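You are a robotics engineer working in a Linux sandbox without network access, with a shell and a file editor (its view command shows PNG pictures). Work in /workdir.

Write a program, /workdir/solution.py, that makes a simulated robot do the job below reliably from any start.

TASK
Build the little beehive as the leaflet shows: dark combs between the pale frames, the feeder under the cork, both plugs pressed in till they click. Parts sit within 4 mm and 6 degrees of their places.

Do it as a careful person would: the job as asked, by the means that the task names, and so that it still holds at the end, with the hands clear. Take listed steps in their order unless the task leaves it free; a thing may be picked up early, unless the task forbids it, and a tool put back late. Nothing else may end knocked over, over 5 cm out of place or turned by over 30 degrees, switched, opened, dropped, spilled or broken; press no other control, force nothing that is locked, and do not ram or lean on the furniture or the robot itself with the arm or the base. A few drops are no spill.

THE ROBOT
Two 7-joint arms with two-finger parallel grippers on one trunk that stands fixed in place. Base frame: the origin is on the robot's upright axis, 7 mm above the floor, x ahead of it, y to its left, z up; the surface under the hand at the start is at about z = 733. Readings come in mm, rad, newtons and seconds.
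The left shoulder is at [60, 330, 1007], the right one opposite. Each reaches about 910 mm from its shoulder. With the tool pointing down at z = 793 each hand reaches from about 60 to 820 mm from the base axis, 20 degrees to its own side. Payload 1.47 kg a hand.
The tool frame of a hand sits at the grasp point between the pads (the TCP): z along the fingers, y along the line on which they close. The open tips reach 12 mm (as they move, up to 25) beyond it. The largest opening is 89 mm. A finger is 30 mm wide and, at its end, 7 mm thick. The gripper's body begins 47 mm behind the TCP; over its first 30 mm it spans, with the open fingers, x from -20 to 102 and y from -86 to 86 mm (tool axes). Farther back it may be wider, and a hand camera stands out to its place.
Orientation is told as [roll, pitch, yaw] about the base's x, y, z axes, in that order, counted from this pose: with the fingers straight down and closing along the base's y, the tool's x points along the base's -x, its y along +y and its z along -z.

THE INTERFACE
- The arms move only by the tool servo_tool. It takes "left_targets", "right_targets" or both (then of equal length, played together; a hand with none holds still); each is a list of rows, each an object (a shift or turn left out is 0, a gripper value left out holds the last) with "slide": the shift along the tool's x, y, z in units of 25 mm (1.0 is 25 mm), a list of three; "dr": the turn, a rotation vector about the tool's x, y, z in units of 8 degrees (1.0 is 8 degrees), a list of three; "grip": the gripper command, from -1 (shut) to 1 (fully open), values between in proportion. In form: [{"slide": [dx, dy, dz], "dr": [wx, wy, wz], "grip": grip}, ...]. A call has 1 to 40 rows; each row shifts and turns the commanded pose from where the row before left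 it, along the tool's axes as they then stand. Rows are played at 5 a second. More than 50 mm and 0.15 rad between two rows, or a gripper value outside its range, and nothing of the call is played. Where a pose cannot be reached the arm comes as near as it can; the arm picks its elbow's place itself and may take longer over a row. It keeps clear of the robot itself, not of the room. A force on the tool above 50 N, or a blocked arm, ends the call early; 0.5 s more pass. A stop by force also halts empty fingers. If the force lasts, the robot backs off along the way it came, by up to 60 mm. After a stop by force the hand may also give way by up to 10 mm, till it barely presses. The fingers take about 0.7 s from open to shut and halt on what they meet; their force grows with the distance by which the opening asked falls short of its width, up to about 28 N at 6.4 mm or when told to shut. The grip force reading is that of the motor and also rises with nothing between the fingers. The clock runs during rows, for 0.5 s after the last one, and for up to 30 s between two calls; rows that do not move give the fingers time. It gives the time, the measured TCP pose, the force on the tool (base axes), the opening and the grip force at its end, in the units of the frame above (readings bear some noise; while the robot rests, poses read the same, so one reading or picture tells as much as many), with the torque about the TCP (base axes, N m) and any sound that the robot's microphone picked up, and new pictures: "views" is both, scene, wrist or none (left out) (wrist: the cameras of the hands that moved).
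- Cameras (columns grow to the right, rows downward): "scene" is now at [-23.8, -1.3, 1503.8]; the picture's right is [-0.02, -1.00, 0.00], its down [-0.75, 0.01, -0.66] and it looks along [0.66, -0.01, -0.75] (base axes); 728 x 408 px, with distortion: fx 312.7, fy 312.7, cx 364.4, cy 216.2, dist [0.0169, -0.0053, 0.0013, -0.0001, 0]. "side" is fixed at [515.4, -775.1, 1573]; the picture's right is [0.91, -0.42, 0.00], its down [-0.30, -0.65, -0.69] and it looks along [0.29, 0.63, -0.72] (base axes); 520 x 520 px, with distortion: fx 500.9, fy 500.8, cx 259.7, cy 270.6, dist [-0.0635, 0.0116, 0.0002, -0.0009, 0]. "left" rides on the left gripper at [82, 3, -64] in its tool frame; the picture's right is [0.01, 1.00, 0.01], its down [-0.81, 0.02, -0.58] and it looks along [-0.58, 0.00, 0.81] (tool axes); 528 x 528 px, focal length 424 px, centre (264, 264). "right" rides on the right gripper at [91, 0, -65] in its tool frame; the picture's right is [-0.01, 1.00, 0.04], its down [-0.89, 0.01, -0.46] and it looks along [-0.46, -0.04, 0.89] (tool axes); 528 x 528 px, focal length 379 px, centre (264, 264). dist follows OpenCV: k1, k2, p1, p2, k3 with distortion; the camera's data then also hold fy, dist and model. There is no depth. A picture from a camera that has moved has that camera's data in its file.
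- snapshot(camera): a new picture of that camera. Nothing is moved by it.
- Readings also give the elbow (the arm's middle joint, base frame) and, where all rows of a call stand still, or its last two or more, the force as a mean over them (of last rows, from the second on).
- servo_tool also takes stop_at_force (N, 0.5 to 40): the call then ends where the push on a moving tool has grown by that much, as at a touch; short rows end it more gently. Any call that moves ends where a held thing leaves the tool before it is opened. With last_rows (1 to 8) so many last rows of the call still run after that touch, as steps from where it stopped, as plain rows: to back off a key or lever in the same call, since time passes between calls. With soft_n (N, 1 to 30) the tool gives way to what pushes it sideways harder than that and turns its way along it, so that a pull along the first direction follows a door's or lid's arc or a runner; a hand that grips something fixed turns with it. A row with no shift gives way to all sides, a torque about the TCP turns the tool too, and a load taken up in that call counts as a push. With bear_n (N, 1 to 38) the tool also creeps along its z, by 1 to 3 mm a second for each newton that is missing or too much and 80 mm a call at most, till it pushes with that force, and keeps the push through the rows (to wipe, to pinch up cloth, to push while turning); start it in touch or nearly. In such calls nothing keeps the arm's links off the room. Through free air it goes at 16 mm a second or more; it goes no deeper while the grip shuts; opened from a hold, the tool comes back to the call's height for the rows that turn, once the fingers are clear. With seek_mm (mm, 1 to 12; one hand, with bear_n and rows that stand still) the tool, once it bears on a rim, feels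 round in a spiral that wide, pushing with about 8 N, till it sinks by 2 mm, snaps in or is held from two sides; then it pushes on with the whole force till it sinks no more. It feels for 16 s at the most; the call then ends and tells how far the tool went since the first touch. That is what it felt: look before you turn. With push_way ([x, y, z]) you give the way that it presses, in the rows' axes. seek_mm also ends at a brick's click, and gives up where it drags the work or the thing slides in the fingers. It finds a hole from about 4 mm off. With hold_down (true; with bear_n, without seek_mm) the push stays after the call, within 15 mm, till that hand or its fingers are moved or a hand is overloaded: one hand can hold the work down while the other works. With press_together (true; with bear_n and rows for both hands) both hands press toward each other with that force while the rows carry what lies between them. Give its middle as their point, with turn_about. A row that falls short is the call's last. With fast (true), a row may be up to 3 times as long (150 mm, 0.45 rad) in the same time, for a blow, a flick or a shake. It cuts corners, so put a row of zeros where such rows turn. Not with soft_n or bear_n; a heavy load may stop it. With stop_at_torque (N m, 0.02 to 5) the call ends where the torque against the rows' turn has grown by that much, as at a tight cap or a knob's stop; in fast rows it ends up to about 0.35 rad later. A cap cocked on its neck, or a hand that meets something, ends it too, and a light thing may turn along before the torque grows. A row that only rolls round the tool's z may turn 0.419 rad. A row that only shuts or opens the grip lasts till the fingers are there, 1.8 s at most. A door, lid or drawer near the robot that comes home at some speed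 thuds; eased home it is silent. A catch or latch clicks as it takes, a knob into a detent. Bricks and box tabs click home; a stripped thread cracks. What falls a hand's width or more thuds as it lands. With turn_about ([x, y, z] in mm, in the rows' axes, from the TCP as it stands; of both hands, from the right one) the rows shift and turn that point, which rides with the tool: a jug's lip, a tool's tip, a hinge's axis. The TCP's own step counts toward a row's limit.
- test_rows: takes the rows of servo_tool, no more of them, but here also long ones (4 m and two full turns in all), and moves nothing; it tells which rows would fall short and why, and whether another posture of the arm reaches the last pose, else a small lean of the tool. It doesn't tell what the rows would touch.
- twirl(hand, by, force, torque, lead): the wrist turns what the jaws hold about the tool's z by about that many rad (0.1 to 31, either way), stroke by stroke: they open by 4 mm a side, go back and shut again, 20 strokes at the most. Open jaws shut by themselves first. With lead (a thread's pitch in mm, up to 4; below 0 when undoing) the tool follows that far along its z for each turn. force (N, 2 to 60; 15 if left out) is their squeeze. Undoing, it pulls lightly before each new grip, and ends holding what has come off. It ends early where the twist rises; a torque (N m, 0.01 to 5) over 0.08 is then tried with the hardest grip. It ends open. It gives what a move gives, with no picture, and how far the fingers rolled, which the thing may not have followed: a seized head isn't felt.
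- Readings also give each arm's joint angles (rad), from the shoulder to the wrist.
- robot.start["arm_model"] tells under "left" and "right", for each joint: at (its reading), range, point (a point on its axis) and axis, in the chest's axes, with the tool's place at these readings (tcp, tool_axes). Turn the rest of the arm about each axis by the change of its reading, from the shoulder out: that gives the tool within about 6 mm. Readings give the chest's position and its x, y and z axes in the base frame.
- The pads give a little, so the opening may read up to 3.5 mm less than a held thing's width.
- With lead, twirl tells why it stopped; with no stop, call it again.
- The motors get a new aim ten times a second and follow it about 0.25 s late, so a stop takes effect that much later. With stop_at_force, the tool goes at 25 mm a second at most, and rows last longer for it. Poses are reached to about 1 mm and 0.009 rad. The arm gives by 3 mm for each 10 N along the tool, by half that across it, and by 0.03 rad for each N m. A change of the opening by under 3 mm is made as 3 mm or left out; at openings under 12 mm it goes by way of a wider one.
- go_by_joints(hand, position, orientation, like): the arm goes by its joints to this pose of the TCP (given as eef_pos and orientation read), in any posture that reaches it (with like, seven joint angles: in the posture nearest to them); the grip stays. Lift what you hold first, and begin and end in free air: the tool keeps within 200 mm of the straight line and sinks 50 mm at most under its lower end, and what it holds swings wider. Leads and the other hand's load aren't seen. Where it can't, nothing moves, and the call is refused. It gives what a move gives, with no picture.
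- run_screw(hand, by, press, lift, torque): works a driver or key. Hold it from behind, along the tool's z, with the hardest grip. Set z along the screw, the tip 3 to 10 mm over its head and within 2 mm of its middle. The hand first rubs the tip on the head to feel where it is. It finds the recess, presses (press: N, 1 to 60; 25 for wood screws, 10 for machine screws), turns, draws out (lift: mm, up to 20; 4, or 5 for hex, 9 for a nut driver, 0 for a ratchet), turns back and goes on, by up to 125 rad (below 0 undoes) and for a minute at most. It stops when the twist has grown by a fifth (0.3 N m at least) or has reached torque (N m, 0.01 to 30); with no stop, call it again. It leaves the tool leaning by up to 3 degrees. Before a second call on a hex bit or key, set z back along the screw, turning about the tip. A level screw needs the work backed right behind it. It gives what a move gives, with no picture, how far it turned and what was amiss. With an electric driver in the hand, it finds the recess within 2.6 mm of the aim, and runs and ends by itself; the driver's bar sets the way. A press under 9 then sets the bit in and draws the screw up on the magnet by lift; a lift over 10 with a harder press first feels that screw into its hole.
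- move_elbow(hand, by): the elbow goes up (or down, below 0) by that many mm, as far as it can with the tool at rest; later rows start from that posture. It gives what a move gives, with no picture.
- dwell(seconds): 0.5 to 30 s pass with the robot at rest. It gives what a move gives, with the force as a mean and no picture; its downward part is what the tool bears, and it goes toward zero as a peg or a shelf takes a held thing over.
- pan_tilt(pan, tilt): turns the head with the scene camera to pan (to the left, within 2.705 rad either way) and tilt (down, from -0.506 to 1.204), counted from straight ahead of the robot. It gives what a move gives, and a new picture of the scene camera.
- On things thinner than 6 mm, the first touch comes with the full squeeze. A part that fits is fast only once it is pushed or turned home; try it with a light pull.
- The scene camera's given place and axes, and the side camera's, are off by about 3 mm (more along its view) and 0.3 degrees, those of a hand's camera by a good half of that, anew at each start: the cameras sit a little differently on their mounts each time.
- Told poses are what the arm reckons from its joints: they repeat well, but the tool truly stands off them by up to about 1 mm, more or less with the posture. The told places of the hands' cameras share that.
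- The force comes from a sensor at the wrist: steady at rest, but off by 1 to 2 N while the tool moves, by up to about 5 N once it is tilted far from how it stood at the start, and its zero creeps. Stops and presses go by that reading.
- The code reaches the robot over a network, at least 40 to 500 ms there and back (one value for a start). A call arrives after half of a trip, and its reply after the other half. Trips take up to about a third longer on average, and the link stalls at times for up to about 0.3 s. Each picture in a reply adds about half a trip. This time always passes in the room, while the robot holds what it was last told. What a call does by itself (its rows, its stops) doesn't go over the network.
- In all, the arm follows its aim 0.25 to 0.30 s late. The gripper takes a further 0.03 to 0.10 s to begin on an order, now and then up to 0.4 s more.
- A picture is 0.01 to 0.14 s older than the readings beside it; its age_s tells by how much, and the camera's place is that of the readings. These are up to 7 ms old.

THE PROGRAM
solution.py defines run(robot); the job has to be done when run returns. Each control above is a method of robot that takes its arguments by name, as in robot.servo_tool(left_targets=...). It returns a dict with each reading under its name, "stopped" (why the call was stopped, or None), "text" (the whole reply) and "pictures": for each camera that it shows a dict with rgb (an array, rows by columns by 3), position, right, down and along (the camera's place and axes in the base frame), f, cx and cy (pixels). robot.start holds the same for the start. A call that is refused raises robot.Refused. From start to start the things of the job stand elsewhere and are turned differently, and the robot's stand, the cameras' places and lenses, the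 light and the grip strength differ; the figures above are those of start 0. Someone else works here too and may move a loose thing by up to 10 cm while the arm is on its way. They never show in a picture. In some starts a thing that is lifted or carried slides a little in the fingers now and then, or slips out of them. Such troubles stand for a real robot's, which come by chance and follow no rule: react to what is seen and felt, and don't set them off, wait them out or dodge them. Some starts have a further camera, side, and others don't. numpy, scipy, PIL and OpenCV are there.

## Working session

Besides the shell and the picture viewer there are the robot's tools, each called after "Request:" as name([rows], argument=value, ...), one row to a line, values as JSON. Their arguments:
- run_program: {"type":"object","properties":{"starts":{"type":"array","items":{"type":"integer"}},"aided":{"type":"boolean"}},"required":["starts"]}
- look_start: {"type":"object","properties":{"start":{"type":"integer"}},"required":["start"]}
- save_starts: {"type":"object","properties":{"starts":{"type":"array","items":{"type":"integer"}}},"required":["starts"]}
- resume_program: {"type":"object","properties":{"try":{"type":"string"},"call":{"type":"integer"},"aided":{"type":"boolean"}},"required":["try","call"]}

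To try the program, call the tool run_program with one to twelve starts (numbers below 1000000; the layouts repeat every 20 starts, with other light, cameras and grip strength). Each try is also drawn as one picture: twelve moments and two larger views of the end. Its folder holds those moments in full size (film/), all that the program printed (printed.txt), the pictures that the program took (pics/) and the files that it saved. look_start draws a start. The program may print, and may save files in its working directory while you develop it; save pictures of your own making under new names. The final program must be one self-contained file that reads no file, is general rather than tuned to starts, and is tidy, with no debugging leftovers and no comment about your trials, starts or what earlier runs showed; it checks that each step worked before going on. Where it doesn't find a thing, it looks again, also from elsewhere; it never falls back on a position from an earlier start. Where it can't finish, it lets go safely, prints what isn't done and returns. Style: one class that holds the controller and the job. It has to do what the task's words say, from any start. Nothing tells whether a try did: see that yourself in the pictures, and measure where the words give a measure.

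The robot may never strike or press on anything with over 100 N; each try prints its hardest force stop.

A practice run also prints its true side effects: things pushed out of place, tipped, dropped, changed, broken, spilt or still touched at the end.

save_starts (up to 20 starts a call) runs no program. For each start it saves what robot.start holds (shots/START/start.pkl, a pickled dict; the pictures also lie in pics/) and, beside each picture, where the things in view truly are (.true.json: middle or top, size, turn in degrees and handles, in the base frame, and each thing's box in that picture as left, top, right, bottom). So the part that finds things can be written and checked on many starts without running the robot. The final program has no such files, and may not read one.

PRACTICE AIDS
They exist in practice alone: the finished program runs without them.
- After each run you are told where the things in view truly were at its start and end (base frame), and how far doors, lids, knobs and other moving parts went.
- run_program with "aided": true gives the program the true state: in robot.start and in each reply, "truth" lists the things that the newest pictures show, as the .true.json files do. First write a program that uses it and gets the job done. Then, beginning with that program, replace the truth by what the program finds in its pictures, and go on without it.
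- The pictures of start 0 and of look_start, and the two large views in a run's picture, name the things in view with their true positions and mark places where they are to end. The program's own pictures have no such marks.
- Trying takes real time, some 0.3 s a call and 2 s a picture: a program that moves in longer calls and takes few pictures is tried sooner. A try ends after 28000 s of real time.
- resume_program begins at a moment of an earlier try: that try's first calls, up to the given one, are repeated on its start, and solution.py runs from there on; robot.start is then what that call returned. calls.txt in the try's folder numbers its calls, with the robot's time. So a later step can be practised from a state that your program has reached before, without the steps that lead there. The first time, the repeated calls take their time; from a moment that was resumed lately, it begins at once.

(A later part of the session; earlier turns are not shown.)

View /workdir/v/a.png

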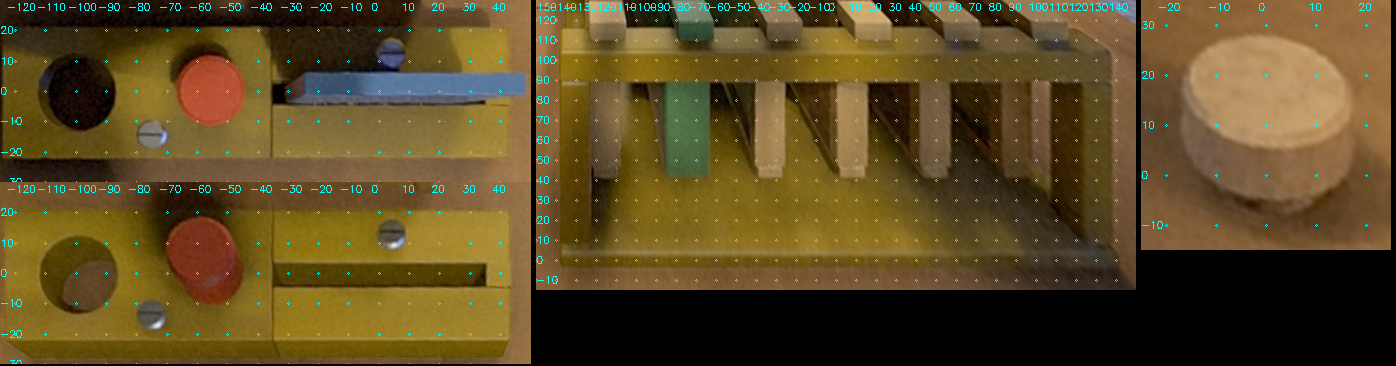

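```bash
cd /workdir && ls -la . src dev && cat src/10_geometry.py src/20_arm.py
```

```text
.:
total 48
drwxr-xr-x  9 agent agent 4096 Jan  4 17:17 .
drwxr-xr-x 22 root  root  4096 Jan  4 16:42 ..
drwxr-xr-x  2 agent agent 4096 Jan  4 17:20 dev
drwxr-xr-x  2 agent agent 4096 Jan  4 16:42 pics
drwxr-xr-x 27 agent agent 4096 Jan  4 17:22 runs
drwxr-xr-x 42 agent agent 4096 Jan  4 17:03 shots
-rw-r--r--  1 agent agent 7466 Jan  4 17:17 solution.py
drwxr-xr-x  2 agent agent 4096 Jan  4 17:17 src
drwxr-xr-x  3 agent agent 4096 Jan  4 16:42 start0
drwxr-xr-x  2 agent agent 4096 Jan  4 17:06 v

dev:
total 52
drwxr-xr-x 2 agent agent 4096 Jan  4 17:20 .
drwxr-xr-x 9 agent agent 4096 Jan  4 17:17 ..
-rw-r--r-- 1 agent agent 4605 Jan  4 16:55 lib0.py
-rw-r--r-- 1 agent agent 2093 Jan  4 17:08 meas.pkl
-rw-r--r-- 1 agent agent 3475 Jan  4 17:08 meas.py
-rw-r--r-- 1 agent agent  674 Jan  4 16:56 mont.py
-rw-r--r-- 1 agent agent 1012 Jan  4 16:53 ov.py
-rw-r--r-- 1 agent agent 7466 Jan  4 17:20 survey_prog.py
-rw-r--r-- 1 agent agent  736 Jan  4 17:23 t.py
-rw-r--r-- 1 agent agent 4981 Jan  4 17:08 vis0.py

src:
total 20
drwxr-xr-x 2 agent agent 4096 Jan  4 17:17 .
drwxr-xr-x 9 agent agent 4096 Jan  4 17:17 ..
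-rw-r--r-- 1 agent agent 2142 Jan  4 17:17 10_geometry.py
-rw-r--r-- 1 agent agent 4205 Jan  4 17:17 20_arm.py
"""Builds the little beehive: floor, body, entrance slide, frames, feeder, crown board, plugs, roof.

Parts are found by fitting edge models to the pictures of the hand cameras. Lengths are in mm, angles
in rad, and poses are 4 x 4 matrices in the base frame unless a name says otherwise.
"""
import itertools
from types import SimpleNamespace

import cv2
import numpy as np
from scipy.spatial.transform import Rotation

HANDS = ("left", "right")
DEG = np.pi / 180


# ---------------------------------------------------------------- poses

def shift(x=0.0, y=0.0, z=0.0):
    pose = np.eye(4)
    pose[:3, 3] = x, y, z
    return pose


def turn(x=0.0, y=0.0, z=0.0):
    """The turn by a rotation vector."""
    pose = np.eye(4)
    pose[:3, :3] = cv2.Rodrigues(np.array([x, y, z], float))[0]
    return pose


def twist(six):
    return shift(*six[:3]) @ turn(*six[3:6])


def flat(x, y, z, yaw=0.0):
    return shift(x, y, z) @ turn(z=yaw)


def inverse(pose):
    result = np.eye(4)
    result[:3, :3] = pose[:3, :3].T
    result[:3, 3] = -pose[:3, :3].T @ pose[:3, 3]
    return result


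def apply(pose, points):
    return np.asarray(points, float) @ pose[:3, :3].T + pose[:3, 3]


def rotvec(pose):
    return Rotation.from_matrix(pose[:3, :3]).as_rotvec()


def yaw_of(pose):
    return np.arctan2(pose[1, 0] - pose[0, 1], pose[0, 0] + pose[1, 1])


def tilt_of(pose):
    return np.arccos(np.clip(pose[2, 2], -1, 1))


def wrap(angle):
    return (angle + np.pi) % (2 * np.pi) - np.pi


def norm(vectors):
    return np.linalg.norm(vectors, axis=-1)


def apart(first, second):
    """Distance and angle between two poses."""
    return norm(first[:3, 3] - second[:3, 3]), norm(rotvec(inverse(first) @ second))


def between(first, second, share):
    pose = first @ turn(*share * rotvec(inverse(first) @ second))
    pose[:3, 3] += share * (second[:3, 3] - first[:3, 3])
    return pose


TOOL_DOWN = np.diag([-1.0, 1.0, -1.0, 1.0])


def pointing(heading, lean=0.0):
    """Tool axes with the camera on the side of `heading` and the fingers leaning out that way."""
    return turn(z=heading + np.pi) @ turn(y=lean) @ TOOL_DOWN


# ---------------------------------------------------------------- arms

def spin(axis, angles):
    """Rotation matrices about y (axis 1) or z (axis 2)."""
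    i, j = (axis + 1) % 3, (axis + 2) % 3
    result = np.zeros(np.shape(angles) + (3, 3))
    result[..., axis, axis] = 1
    result[..., i, i] = result[..., j, j] = np.cos(angles)
    result[..., j, i] = np.sin(angles)
    result[..., i, j] = -np.sin(angles)
    return result


def make_arm(model, chest):
    """The links of an arm, whose joints turn about z and y in turn when all of them read zero."""
    pose, points, signs = np.eye(4), [], []
    for at, point, axis in zip(model["at"], np.array(model["point"]), np.array(model["axis"])):
        points.append(apply(pose, point))
        signs.append(np.sign(np.sum(pose[:3, :3] @ axis)))
        pose = pose @ shift(*point) @ turn(*-at * axis / norm(axis)) @ shift(*-point)
    in_plane = np.array([1.0, 0.0, 1.0])
    return SimpleNamespace(
        shoulder=points[0] + chest, signs=np.array(signs), limits=np.array(model["range"]),
        upper=(points[3] - points[0]) * in_plane, fore=(points[4] - points[3]) * in_plane,
        hand=(apply(pose, model["tcp"]) - points[4]) * in_plane,
        tool=np.round(pose[:3, :3] @ np.array(model["tool_axes"]).T))


def forward(arm, joints):
    """For rows of joint angles: the tool poses, and the middles of balls that cover the arm."""
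    angles = np.atleast_2d(joints) * arm.signs
    frames = list(itertools.accumulate((spin(2 - k % 2, angles[:, k]) for k in range(7)), np.matmul))
    elbow = arm.shoulder + frames[2] @ arm.upper
    bend = elbow + frames[3] @ (arm.fore * [1, 0, 0.2])
    wrist = elbow + frames[3] @ arm.fore
    tools = np.tile(np.eye(4), (len(angles), 1, 1))
    tools[:, :3, :3] = frames[6] @ arm.tool
    tools[:, :3, 3] = wrist + frames[5] @ arm.hand
    balls = [(arm.shoulder + elbow) / 2, elbow] + [bend + (wrist - bend) * k / 4 for k in range(5)]
    balls += [wrist + frames[5] @ [0, side, 0] for side in (-30, 30)]
    balls += [wrist + frames[5] @ (arm.hand * [1, 0, k]) for k in (0, 0.2, 0.4)]
    return tools, np.stack(balls, axis=1)


ARM_BALLS = np.array([70, 75, 60, 52, 52, 55, 52, 50, 50, 52, 48, 48.0])


def postures(arm, tool, margin=0.1):
    """The joint angles that reach a tool pose, with a cost for each, the easiest first."""
    q7 = np.tile(np.arange(-3.0, 3.0, 0.025), 2)
    branch = np.repeat([1, -1], len(q7) // 2)
    frame6 = tool[:3, :3] @ arm.tool.T @ spin(2, -q7)
    reach = tool[:3, 3] - frame6 @ arm.hand - arm.shoulder
    upper, fore = norm(arm.upper), norm(arm.fore)
    cosine = (norm(reach) ** 2 - upper ** 2 - fore ** 2) / (2 * upper * fore)
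    bend = np.arccos(np.clip(cosine, -1, 1))
    q4 = bend + np.arctan2(arm.upper[0], arm.upper[2]) - np.arctan2(arm.fore[0], arm.fore[2])
    in4 = spin(1, -q4) @ arm.upper + arm.fore
    in6 = np.einsum("nij,ni->nj", frame6, reach)
    ratio = in4[:, 2] / np.hypot(in6[:, 0], in6[:, 2])
    q6 = branch * np.arccos(np.clip(ratio, -1, 1)) - np.arctan2(in6[:, 0], in6[:, 2])
    in5 = np.einsum("nij,nj->ni", spin(1, q6), in6)
    q5 = np.arctan2(0, in4[:, 0]) - np.arctan2(in5[:, 1], in5[:, 0])
    frame3 = frame6 @ spin(1, -q6) @ spin(2, -q5) @ spin(1, -q4)
    q1 = np.arctan2(frame3[:, 1, 2], frame3[:, 0, 2])
    q2 = np.arccos(np.clip(frame3[:, 2, 2], -1, 1))
    q3 = np.arctan2(frame3[:, 2, 1], -frame3[:, 2, 0])
    back = np.abs(q3) > np.pi / 2
    q1, q2, q3 = q1 + np.pi * back, np.where(back, -q2, q2), q3 + np.pi * back
    joints = wrap(np.stack([q1, q2, q3, q4, q5, q6, q7], axis=1)) * arm.signs
    room = np.minimum(joints - arm.limits[:, 0], arm.limits[:, 1] - joints).min(axis=1)
    swivel = np.arcsin(frame3[:, 2, 1])
    level = np.cross([0, 0, 1], reach)
    elbow_up = np.sum(frame3[:, :, 1] * level, axis=1) / norm(level)
    cost = (swivel ** 2 + 2 * (1 - elbow_up) + 0.25 * joints[:, 4] ** 2 + 0.15 * joints[:, 2] ** 2
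            + 12 * np.maximum(0.45 - room, 0) ** 2 + 6 * np.maximum(0.7 - bend, 0) ** 2)
    good = np.flatnonzero((bend > 2 * margin) & (np.abs(ratio) < 1) & (room > margin) & (elbow_up > 0.2))
    order = good[np.argsort(cost[good])]
    return joints[order], cost[order]
```

```bash
cd /workdir && cat dev/lib0.py dev/vis0.py dev/mont.py dev/survey_prog.py; ls runs; ls runs/008_start40 runs/008_start40/pics
```

```text
import numpy as np, cv2, pickle, time
from scipy.spatial.transform import Rotation as Rot
R0=np.diag([-1.,1,-1])
def rpy(o): return Rot.from_euler('xyz',o).as_matrix()@R0
def to_rpy(R): return Rot.from_matrix(R@R0).as_euler('xyz')
def rz(a): return Rot.from_euler('z',a).as_matrix()
def down(yaw,pitch=0.,roll=0.): return rpy([np.radians(roll),np.radians(pitch),np.radians(yaw)])
np.set_printoptions(precision=2,suppress=True,linewidth=200)
class X:
    def __init__(s,robot):
        s.r=robot; s.last=robot.start; s.n=0; s.mount={}
        for h in ('left','right'):
            p=robot.start['pictures'].get(h) or robot.snapshot(camera=h)['pictures'][h]
            P,R=s.pose(h)
            s.mount[h]=(R.T@(p['position']-P),R.T@np.array([p['right'],p['down'],p['along']]).T)
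    def pose(s,h): return np.array(s.last[h+'_eef_pos']),rpy(s.last[h+'_orientation'])
    def rows(s,h,P1,R1,step=40,ang=0.13,grip=None):
        P,R=s.pose(h)
        w=Rot.from_matrix(R.T@R1).as_rotvec(); d=np.array(P1)-P
        n=int(max(1,np.ceil(np.linalg.norm(d)/step),np.ceil(np.linalg.norm(w)/ang)))
        out=[]
        for i in range(n):
            row={'slide':list(R.T@d/n/25),'dr':list(np.degrees(w)/n/8)}
            if grip is not None: row['grip']=grip
            out.append(row); R=R@Rot.from_rotvec(w/n).as_matrix()
        return out
    def move(s,h,P1,R1=None,step=40,ang=0.13,grip=None,**kw):
        if R1 is None: R1=s.pose(h)[1]
        rows=s.rows(h,P1,R1,step,ang,grip)
        for i in range(0,len(rows),40):
            s.last=s.r.servo_tool(**{h+'_targets':rows[i:i+40]},**kw)
            if s.last['stopped']: break
        P,R=s.pose(h)
        print('move',h,np.array(P1),'err',P-P1,np.degrees(Rot.from_matrix(R1.T@R).as_rotvec()),'F',s.last[h+'_ft_force'],'gap',s.last[h+'_finger_gap'],'q',s.last[h+'_joint angles'],s.last['stopped'],'t',s.last['time'])
        return s.last
    def snap(s,cam,name):
        r=s.r.snapshot(camera=cam); p=dict(r['pictures'][cam]); p['truth']=r.get('truth')
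        p['state']={k:v for k,v in s.last.items() if k not in('pictures','truth','arm_model')}
        pickle.dump(p,open(f'{name}.pkl','wb')); return p
    def look(s,h,T,dist,yaw,pitch,name,roll=0):
        R=down(yaw,pitch,roll); c,M=s.mount[h]
        P=np.array(T)-R@M[:,2]*dist-R@c
        s.move(h,P,R); return s.snap(h,name)
    def jump(s,h,P,R,like=None):
        m=s.r.start['arm_model'][h]
        if like is None: like,e=best_ik(m,h,np.array(P,float),R)
        try:
            s.last=s.r.go_by_joints(hand=h,position=[float(a) for a in P],orientation=[float(a) for a in to_rpy(R)],like=[float(a) for a in like])
        except s.r.Refused as e:
            print('refused',e,like); return None
        P1,R1=s.pose(h)
        print('jump',h,np.array(P),'err',P1-P,np.degrees(Rot.from_matrix(R.T@R1).as_rotvec()),'like',np.array(like),'q',s.last[h+'_joint angles'],s.last['stopped'],'t',s.last['time'])
        return s.last
    def jlook(s,h,T,dist,yaw,pitch,name,roll=0):
        R=down(yaw,pitch,roll); c,M=s.mount[h]
        for k in range(30):
            P=np.array(T)-R@M[:,2]*(dist+10*k)-R@c
            q,e=best_ik(s.r.start['arm_model'][h],h,P,R)
            if e<.5: break
        print('dist',dist+10*k)
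        s.jump(h,P,R,q); return s.snap(h,name)
CH=np.array([0,0,1007.])
def rod(a,t):
    K=np.array([[0,-a[2],a[1]],[a[2],0,-a[0]],[-a[1],a[0],0]])
    return np.eye(3)+np.sin(t)*K+(1-np.cos(t))*K@K
def fk(m,q):
    R=np.eye(3); t=np.zeros(3); pts=[]; axs=[]
    for i in range(7):
        a=np.array(m['axis'][i]); a=a/np.linalg.norm(a); p=np.array(m['point'][i])
        pts.append(R@p+t+CH); axs.append(R@a)
        Q=rod(a,q[i]-m['at'][i]); t=t+R@(p-Q@p); R=R@Q
    return R@np.array(m['tcp'])+t+CH, R@np.array(m['tool_axes']).T, np.array(pts), np.array(axs)
def ik(m,P,R,q0,it=40):
    q=np.array(q0,float); lim=np.array(m['range']); lo=lim[:,0]+.05; hi=lim[:,1]-.05
    for k in range(it):
        p,Q,pts,axs=fk(m,q)
        e=np.r_[P-p,200*Rot.from_matrix(R@Q.T).as_rotvec()]
        if np.linalg.norm(e)<.05: break
        J=np.vstack([np.cross(axs,p-pts).T,200*axs.T])
        dq=J.T@np.linalg.solve(J@J.T+(20+np.linalg.norm(e))*np.eye(6),e)
        q=np.clip(q+dq*min(1,.5/np.abs(dq).max()),lo,hi)
    return q,np.linalg.norm(e)
def best_ik(m,h,P,R):
    sg=1 if h=='right' else -1
    sh=np.array(m['point'][0]); az=np.arctan2(P[1]-sh[1],P[0]-sh[0])
    best=None
    for q7 in (-2.5,0,2.5):
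        q,e=ik(m,P,R,[sg*az,.6,0,1.3,0,1.2,q7])
        c=e+abs(q[2])+abs(q[4])
        if best is None or c<best[0]: best=(c,q,e)
    return best[1],best[2]
import numpy as np, cv2, pickle
from scipy.spatial.transform import Rotation as Rot
np.set_printoptions(precision=2,suppress=True,linewidth=200)
def T(p=(0,0,0),yaw=0,R=None):
    M=np.eye(4); M[:3,3]=p; M[:3,:3]=Rot.from_euler('z',yaw,degrees=True).as_matrix() if R is None else R; return M
def ap(M,P): return np.asarray(P)@M[:3,:3].T+M[:3,3]
def view(f):
    p=pickle.load(open(f,'rb'))
    p['T']=T(p['position'],R=Rot.from_matrix(np.array([p['right'],p['down'],p['along']]).T).as_matrix())
    p['log']=cv2.GaussianBlur(np.log(p['rgb'].astype(np.float32)+25),(0,0),.6)
    return p
def proj(v,P,C=None):
    Q=ap(np.linalg.inv(v['T'] if C is None else C),P); return Q[...,:2]/Q[...,2:]*v['f']+[v['cx']-.5,v['cy']-.5]
def rectify(v,M,xr,yr,res=.25,plane='xy',d=0):
    X,Y=np.meshgrid(np.arange(xr[0],xr[1],res),np.arange(yr[1],yr[0],-res)); Z=0*X+d
    P=np.stack({'xy':[X,Y,Z],'xz':[X,Z,Y],'yz':[Z,X,Y]}[plane],-1)
    uv=proj(v,ap(M,P)).astype(np.float32)
    im=cv2.remap(v['rgb'][:,:,::-1],uv[...,0],uv[...,1],cv2.INTER_CUBIC)
    im=(255*(im/255.)**.7).astype(np.uint8)
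    for x in range(int(np.ceil(xr[0]/10))*10,int(xr[1]),10):
        u=int(round((x-xr[0])/res)); cv2.putText(im,str(x),(u-8,10),0,.33,(255,255,0))
        for y in range(int(np.ceil(yr[0]/10))*10,int(yr[1]),10):
            w=int(round((yr[1]-y)/res)); cv2.circle(im,(u,w),1,(255,255,0)); cv2.putText(im,str(y),(0,w+3),0,.33,(255,255,0))
    return im
from scipy.optimize import least_squares
def seg(a,b,n): 
    t=((np.arange(n)+.5)/n*.9+.05)[:,None]; a=np.array(a,float); b=np.array(b,float)
    return np.hstack([a+(b-a)*t,np.tile((b-a)/np.linalg.norm(b-a),(n,1))])
def rect(x0,x1,y0,y1,z,nx,ny):
    return np.vstack([seg((x0,y0,z),(x1,y0,z),nx),seg((x1,y0,z),(x1,y1,z),ny),seg((x1,y1,z),(x0,y1,z),nx),seg((x0,y1,z),(x0,y0,z),ny)])
def posts(x0,x1,y0,y1,z0,z1,n): return np.vstack([seg((x,y,z0),(x,y,z1),n) for x in (x0,x1) for y in (y0,y1)])
def circ(x,y,z,r,n):
    a=np.arange(n)*2*np.pi/n
    return np.c_[x+r*np.cos(a),y+r*np.sin(a),0*a+z,-np.sin(a),np.cos(a),0*a]
def hidden(eye,P,boxes,m=.4):
    if len(boxes)==0: return np.zeros(len(P),bool)
    B=np.array(boxes,float).reshape(-1,3,2); B=np.sort(B,2); lo=B[:,:,0]+m; hi=B[:,:,1]-m
    d=(P-eye)[:,None,:]+1e-9
    a=(lo-eye)/d; b=(hi-eye)/d
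    t0=np.minimum(a,b).max(2); t1=np.maximum(a,b).min(2)
    return ((t0<t1)&(t0<1)&(t1>0)).any(1)
def edge_find(v,uv,nrm,R):
    s=np.arange(-R-1,R+1.01,.25); tan=nrm[:,::-1]*[1,-1]; prof=0
    for k in (-1.5,0,1.5):
        g=(uv+tan*k)[:,None,:]+nrm[:,None,:]*s[None,:,None]; g=g.astype(np.float32)
        prof=prof+cv2.remap(v['log'],g[...,0],g[...,1],cv2.INTER_CUBIC)/3
    d=prof[:,6:]-prof[:,:-6]; s=s[3:-3]
    mean=d.mean(2,keepdims=True); G=np.sqrt(mean[...,0]**2+4*((d-mean)**2).sum(2))
    pk=(G[:,1:-1]>=G[:,2:])&(G[:,1:-1]>G[:,:-2])
    sc=np.where(pk,np.sqrt(G[:,1:-1])*np.exp(-.5*(s[1:-1]/R)**2),0); i=sc.argmax(1)+1; r=np.arange(len(i))
    a,b,c=G[r,i-1],G[r,i],G[r,i+1]
    off=s[i]+.25*np.clip(.5*(a-c)/(a-2*b+c-1e-9),-.5,.5)
    return off,np.where(pk.any(1),b,0)
def bundle(models,obs,par,sig,radii=(5,4,3,2,2,1.5,1.5)):
    """models: name->fn(par)->(pose,edges,boxes); obs: (view,hand,name)"""
    keys=[k for k in par if sig.get(k,5)>0]; x0=np.array([par[k] for k in keys],float); x=x0.copy(); sg=np.array([sig.get(k,5) for k in keys])
    def cam(p,v,h): return v['T']@T([p[h+c] for c in 'xyz'],R=Rot.from_rotvec([p[h+c] for c in 'abc'],degrees=True).as_matrix())
    def pr(p,v,h,P): return (proj(v,P,cam(p,v,h))-263.5)*(1+p[h+'f']/100)+263.5
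    for R in radii:
        p={**par,**dict(zip(keys,x))}; ms=[]
        for v,h,n in obs:
            M,E,B=models[n](p); C=cam(p,v,h)
            uv=pr(p,v,h,ap(M,E[:,:3])); t=pr(p,v,h,ap(M,E[:,:3]+E[:,3:]))-uv; t/=np.linalg.norm(t,axis=1)[:,None]; nr=t[:,::-1]*[1,-1]
            ok=~hidden(ap(np.linalg.inv(M),C[:3,3]),E[:,:3],B)&(uv.min(1)>8)&(uv.max(1)<520)&~((uv[:,1]>335)&(abs(uv[:,0]-264)>150))
            off,g=edge_find(v,uv,nr,R); ok&=g>.03
            ms.append((ok,(uv+nr*off[:,None])[ok],nr[ok],np.minimum(1,g[ok]/.1)))
        def res(x):
            p={**par,**dict(zip(keys,x))}; out=[]; mm={n:models[n](p) for n in {o[2] for o in obs}}
            for (v,h,n),(ok,q,nr,w) in zip(obs,ms):
                M,E,B=mm[n]; out.append(((pr(p,v,h,ap(M,E[ok,:3]))-q)*nr).sum(1)*w)
            return np.concatenate(out+[(x-x0)/sg*.3])
        r=least_squares(res,x,loss='cauchy',f_scale=R/4,max_nfev=4); x=r.x
    p={**par,**dict(zip(keys,x))}; k=0; ims=[]
    for (v,h,n),(ok,q,nr,w) in zip(obs,ms):
        print(n,len(q),round(float(np.median(abs(r.fun[k:k+len(q)]))),2),end='; '); k+=len(q)
        im=cv2.resize(v['rgb'][:,:,::-1],None,fx=2,fy=2,interpolation=cv2.INTER_CUBIC); M,E,B=models[n](p)
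        for a in pr(p,v,h,ap(M,E[ok,:3])): cv2.circle(im,tuple(np.round(a*2+.5).astype(int)),1,(255,255,0),-1)
        ims.append(im)
    print(); print({k:round(float(p[k]),2) for k in keys})
    return p,ims
import sys,pickle,cv2,numpy as np
def load(f):
    if f.endswith('.pkl'): return pickle.load(open(f,'rb'))['rgb'][:,:,::-1].copy()
    return cv2.imread(f)
def mont(ims,cols,out,scale=1):
    h=max(i.shape[0] for i in ims); w=max(i.shape[1] for i in ims)
    rows=-(-len(ims)//cols); M=np.zeros((rows*h,cols*w,3),np.uint8)
    for k,i in enumerate(ims): M[k//cols*h:k//cols*h+i.shape[0],k%cols*w:k%cols*w+i.shape[1]]=i
    if scale!=1: M=cv2.resize(M,None,fx=scale,fy=scale,interpolation=cv2.INTER_AREA if scale<1 else cv2.INTER_CUBIC)
    cv2.imwrite(out,M)
if __name__=='__main__':
    mont([load(f) for f in sys.argv[4:]],int(sys.argv[2]),sys.argv[1],float(sys.argv[3]))
"""Builds the little beehive: floor, body, entrance slide, frames, feeder, crown board, plugs, roof.

Parts are found by fitting edge models to the pictures of the hand cameras. Lengths are in mm, angles
in rad, and poses are 4 x 4 matrices in the base frame unless a name says otherwise.
"""
import itertools
from types import SimpleNamespace

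import cv2
import numpy as np
from scipy.spatial.transform import Rotation

HANDS = ("left", "right")
DEG = np.pi / 180


# ---------------------------------------------------------------- poses

def shift(x=0.0, y=0.0, z=0.0):
    pose = np.eye(4)
    pose[:3, 3] = x, y, z
    return pose


def turn(x=0.0, y=0.0, z=0.0):
    """The turn by a rotation vector."""
    pose = np.eye(4)
    pose[:3, :3] = cv2.Rodrigues(np.array([x, y, z], float))[0]
    return pose


def twist(six):
    return shift(*six[:3]) @ turn(*six[3:6])


def flat(x, y, z, yaw=0.0):
    return shift(x, y, z) @ turn(z=yaw)


def inverse(pose):
    result = np.eye(4)
    result[:3, :3] = pose[:3, :3].T
    result[:3, 3] = -pose[:3, :3].T @ pose[:3, 3]
    return result


def apply(pose, points):
    return np.asarray(points, float) @ pose[:3, :3].T + pose[:3, 3]


def rotvec(pose):
    return Rotation.from_matrix(pose[:3, :3]).as_rotvec()


def yaw_of(pose):
    return np.arctan2(pose[1, 0] - pose[0, 1], pose[0, 0] + pose[1, 1])


def tilt_of(pose):
    return np.arccos(np.clip(pose[2, 2], -1, 1))


def wrap(angle):
    return (angle + np.pi) % (2 * np.pi) - np.pi


def norm(vectors):
    return np.linalg.norm(vectors, axis=-1)


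def apart(first, second):
    """Distance and angle between two poses."""
    return norm(first[:3, 3] - second[:3, 3]), norm(rotvec(inverse(first) @ second))


def between(first, second, share):
    pose = first @ turn(*share * rotvec(inverse(first) @ second))
    pose[:3, 3] += share * (second[:3, 3] - first[:3, 3])
    return pose


TOOL_DOWN = np.diag([-1.0, 1.0, -1.0, 1.0])


def pointing(heading, lean=0.0):
    """Tool axes with the camera on the side of `heading` and the fingers leaning out that way."""
    return turn(z=heading + np.pi) @ turn(y=lean) @ TOOL_DOWN


# ---------------------------------------------------------------- arms

def spin(axis, angles):
    """Rotation matrices about y (axis 1) or z (axis 2)."""
    i, j = (axis + 1) % 3, (axis + 2) % 3
    result = np.zeros(np.shape(angles) + (3, 3))
    result[..., axis, axis] = 1
    result[..., i, i] = result[..., j, j] = np.cos(angles)
    result[..., j, i] = np.sin(angles)
    result[..., i, j] = -np.sin(angles)
    return result


def make_arm(model, chest):
    """The links of an arm, whose joints turn about z and y in turn when all of them read zero."""
    pose, points, signs = np.eye(4), [], []
    for at, point, axis in zip(model["at"], np.array(model["point"]), np.array(model["axis"])):
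        points.append(apply(pose, point))
        signs.append(np.sign(np.sum(pose[:3, :3] @ axis)))
        pose = pose @ shift(*point) @ turn(*-at * axis / norm(axis)) @ shift(*-point)
    in_plane = np.array([1.0, 0.0, 1.0])
    return SimpleNamespace(
        shoulder=points[0] + chest, signs=np.array(signs), limits=np.array(model["range"]),
        upper=(points[3] - points[0]) * in_plane, fore=(points[4] - points[3]) * in_plane,
        hand=(apply(pose, model["tcp"]) - points[4]) * in_plane,
        tool=np.round(pose[:3, :3] @ np.array(model["tool_axes"]).T))


def forward(arm, joints):
    """For rows of joint angles: the tool poses, and the middles of balls that cover the arm."""
    angles = np.atleast_2d(joints) * arm.signs
    frames = list(itertools.accumulate((spin(2 - k % 2, angles[:, k]) for k in range(7)), np.matmul))
    elbow = arm.shoulder + frames[2] @ arm.upper
    bend = elbow + frames[3] @ (arm.fore * [1, 0, 0.2])
    wrist = elbow + frames[3] @ arm.fore
    tools = np.tile(np.eye(4), (len(angles), 1, 1))
    tools[:, :3, :3] = frames[6] @ arm.tool
    tools[:, :3, 3] = wrist + frames[5] @ arm.hand
    balls = [(arm.shoulder + elbow) / 2, elbow] + [bend + (wrist - bend) * k / 4 for k in range(5)]
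    balls += [wrist + frames[5] @ [0, side, 0] for side in (-30, 30)]
    balls += [wrist + frames[5] @ (arm.hand * [1, 0, k]) for k in (0, 0.2, 0.4)]
    return tools, np.stack(balls, axis=1)


ARM_BALLS = np.array([70, 75, 60, 52, 52, 55, 52, 50, 50, 52, 48, 48.0])


def postures(arm, tool, margin=0.1):
    """The joint angles that reach a tool pose, with a cost for each, the easiest first."""
    q7 = np.tile(np.arange(-3.0, 3.0, 0.025), 2)
    branch = np.repeat([1, -1], len(q7) // 2)
    frame6 = tool[:3, :3] @ arm.tool.T @ spin(2, -q7)
    reach = tool[:3, 3] - frame6 @ arm.hand - arm.shoulder
    upper, fore = norm(arm.upper), norm(arm.fore)
    cosine = (norm(reach) ** 2 - upper ** 2 - fore ** 2) / (2 * upper * fore)
    bend = np.arccos(np.clip(cosine, -1, 1))
    q4 = bend + np.arctan2(arm.upper[0], arm.upper[2]) - np.arctan2(arm.fore[0], arm.fore[2])
    in4 = spin(1, -q4) @ arm.upper + arm.fore
    in6 = np.einsum("nij,ni->nj", frame6, reach)
    ratio = in4[:, 2] / np.hypot(in6[:, 0], in6[:, 2])
    q6 = branch * np.arccos(np.clip(ratio, -1, 1)) - np.arctan2(in6[:, 0], in6[:, 2])
    in5 = np.einsum("nij,nj->ni", spin(1, q6), in6)
    q5 = np.arctan2(0, in4[:, 0]) - np.arctan2(in5[:, 1], in5[:, 0])
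    frame3 = frame6 @ spin(1, -q6) @ spin(2, -q5) @ spin(1, -q4)
    q1 = np.arctan2(frame3[:, 1, 2], frame3[:, 0, 2])
    q2 = np.arccos(np.clip(frame3[:, 2, 2], -1, 1))
    q3 = np.arctan2(frame3[:, 2, 1], -frame3[:, 2, 0])
    back = np.abs(q3) > np.pi / 2
    q1, q2, q3 = q1 + np.pi * back, np.where(back, -q2, q2), q3 + np.pi * back
    joints = wrap(np.stack([q1, q2, q3, q4, q5, q6, q7], axis=1)) * arm.signs
    room = np.minimum(joints - arm.limits[:, 0], arm.limits[:, 1] - joints).min(axis=1)
    swivel = np.arcsin(frame3[:, 2, 1])
    level = np.cross([0, 0, 1], reach)
    elbow_up = np.sum(frame3[:, :, 1] * level, axis=1) / norm(level)
    cost = (swivel ** 2 + 2 * (1 - elbow_up) + 0.25 * joints[:, 4] ** 2 + 0.15 * joints[:, 2] ** 2
            + 12 * np.maximum(0.45 - room, 0) ** 2 + 6 * np.maximum(0.7 - bend, 0) ** 2)
    good = np.flatnonzero((bend > 2 * margin) & (np.abs(ratio) < 1) & (room > margin) & (elbow_up > 0.2))
    order = good[np.argsort(cost[good])]
    return joints[order], cost[order]


import pickle
def run(robot):
    st=robot.start; out=[]
    arms={h:make_arm(st['arm_model'][h],np.array(st['chest position'])) for h in HANDS}
    def go(h,tool):
        q,c=postures(arms[h],tool)
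        o=Rotation.from_matrix((tool@TOOL_DOWN)[:3,:3]).as_euler('xyz')
        try: r=robot.go_by_joints(hand=h,position=tool[:3,3].tolist(),orientation=o.tolist(),like=q[0].tolist())
        except robot.Refused as e: print('REFUSED',e,tool[:3,3]); return
        if r['stopped'] or abs(np.array(r[h+'_joint angles'])-q[0]).max()>.3: print(r['stopped'],r[h+'_joint angles'],q[0].round(2))
    def snap(c):
        r=robot.snapshot(camera=c); out.append((c,r))
    for h,s in (('left',1),('right',-1)):
        for x,y,z,hd,ln in [(520,300,1040,-110,-5),(600,60,1040,-60,0),(450,150,1200,0,30),(660,110,1210,0,32),(680,400,1210,0,32),(700,300,1040,0,60),(620,420,1040,80,0),(430,480,1200,10,30),(250,600,1100,50,0)]:
            go(h,shift(x,s*y,z)@pointing(s*hd*DEG,ln*DEG))
            if x>300: snap(h)
    r=robot.pan_tilt(pan=0,tilt=.85); out.append(('scene',r))
    pickle.dump((st,out),open('survey.pkl','wb'))
002_start1
003_start12
004_start12
006_start12
007_start12
008_start40
008_start41
008_start42
008_start43
008_start44
008_start45
008_start46
008_start47
008_start48
008_start49
009_start50
009_start51
009_start52
009_start53
009_start54
009_start55
009_start56
009_start57
009_start58
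009_start59
runs/008_start40:
calls.txt
film
film.png
pics
printed.txt
solution.py
survey.pkl

runs/008_start40/pics:
000_left.json
000_left.png
000_right.json
000_right.png
000_scene.json
000_scene.png
000_side.json
000_side.png
002_left.json
002_left.png
005_left.json
005_left.png
007_left.json
007_left.png
010_left.json
010_left.png
012_left.json
012_left.png
015_left.json
015_left.png
017_left.json
017_left.png
020_left.json
020_left.png
024_right.json
024_right.png
026_right.json
026_right.png
029_right.json
029_right.png
031_right.json
031_right.png
034_right.json
034_right.png
036_right.json
036_right.png
039_right.json
039_right.png
041_right.json
041_right.png
044_scene.json
044_scene.png
```

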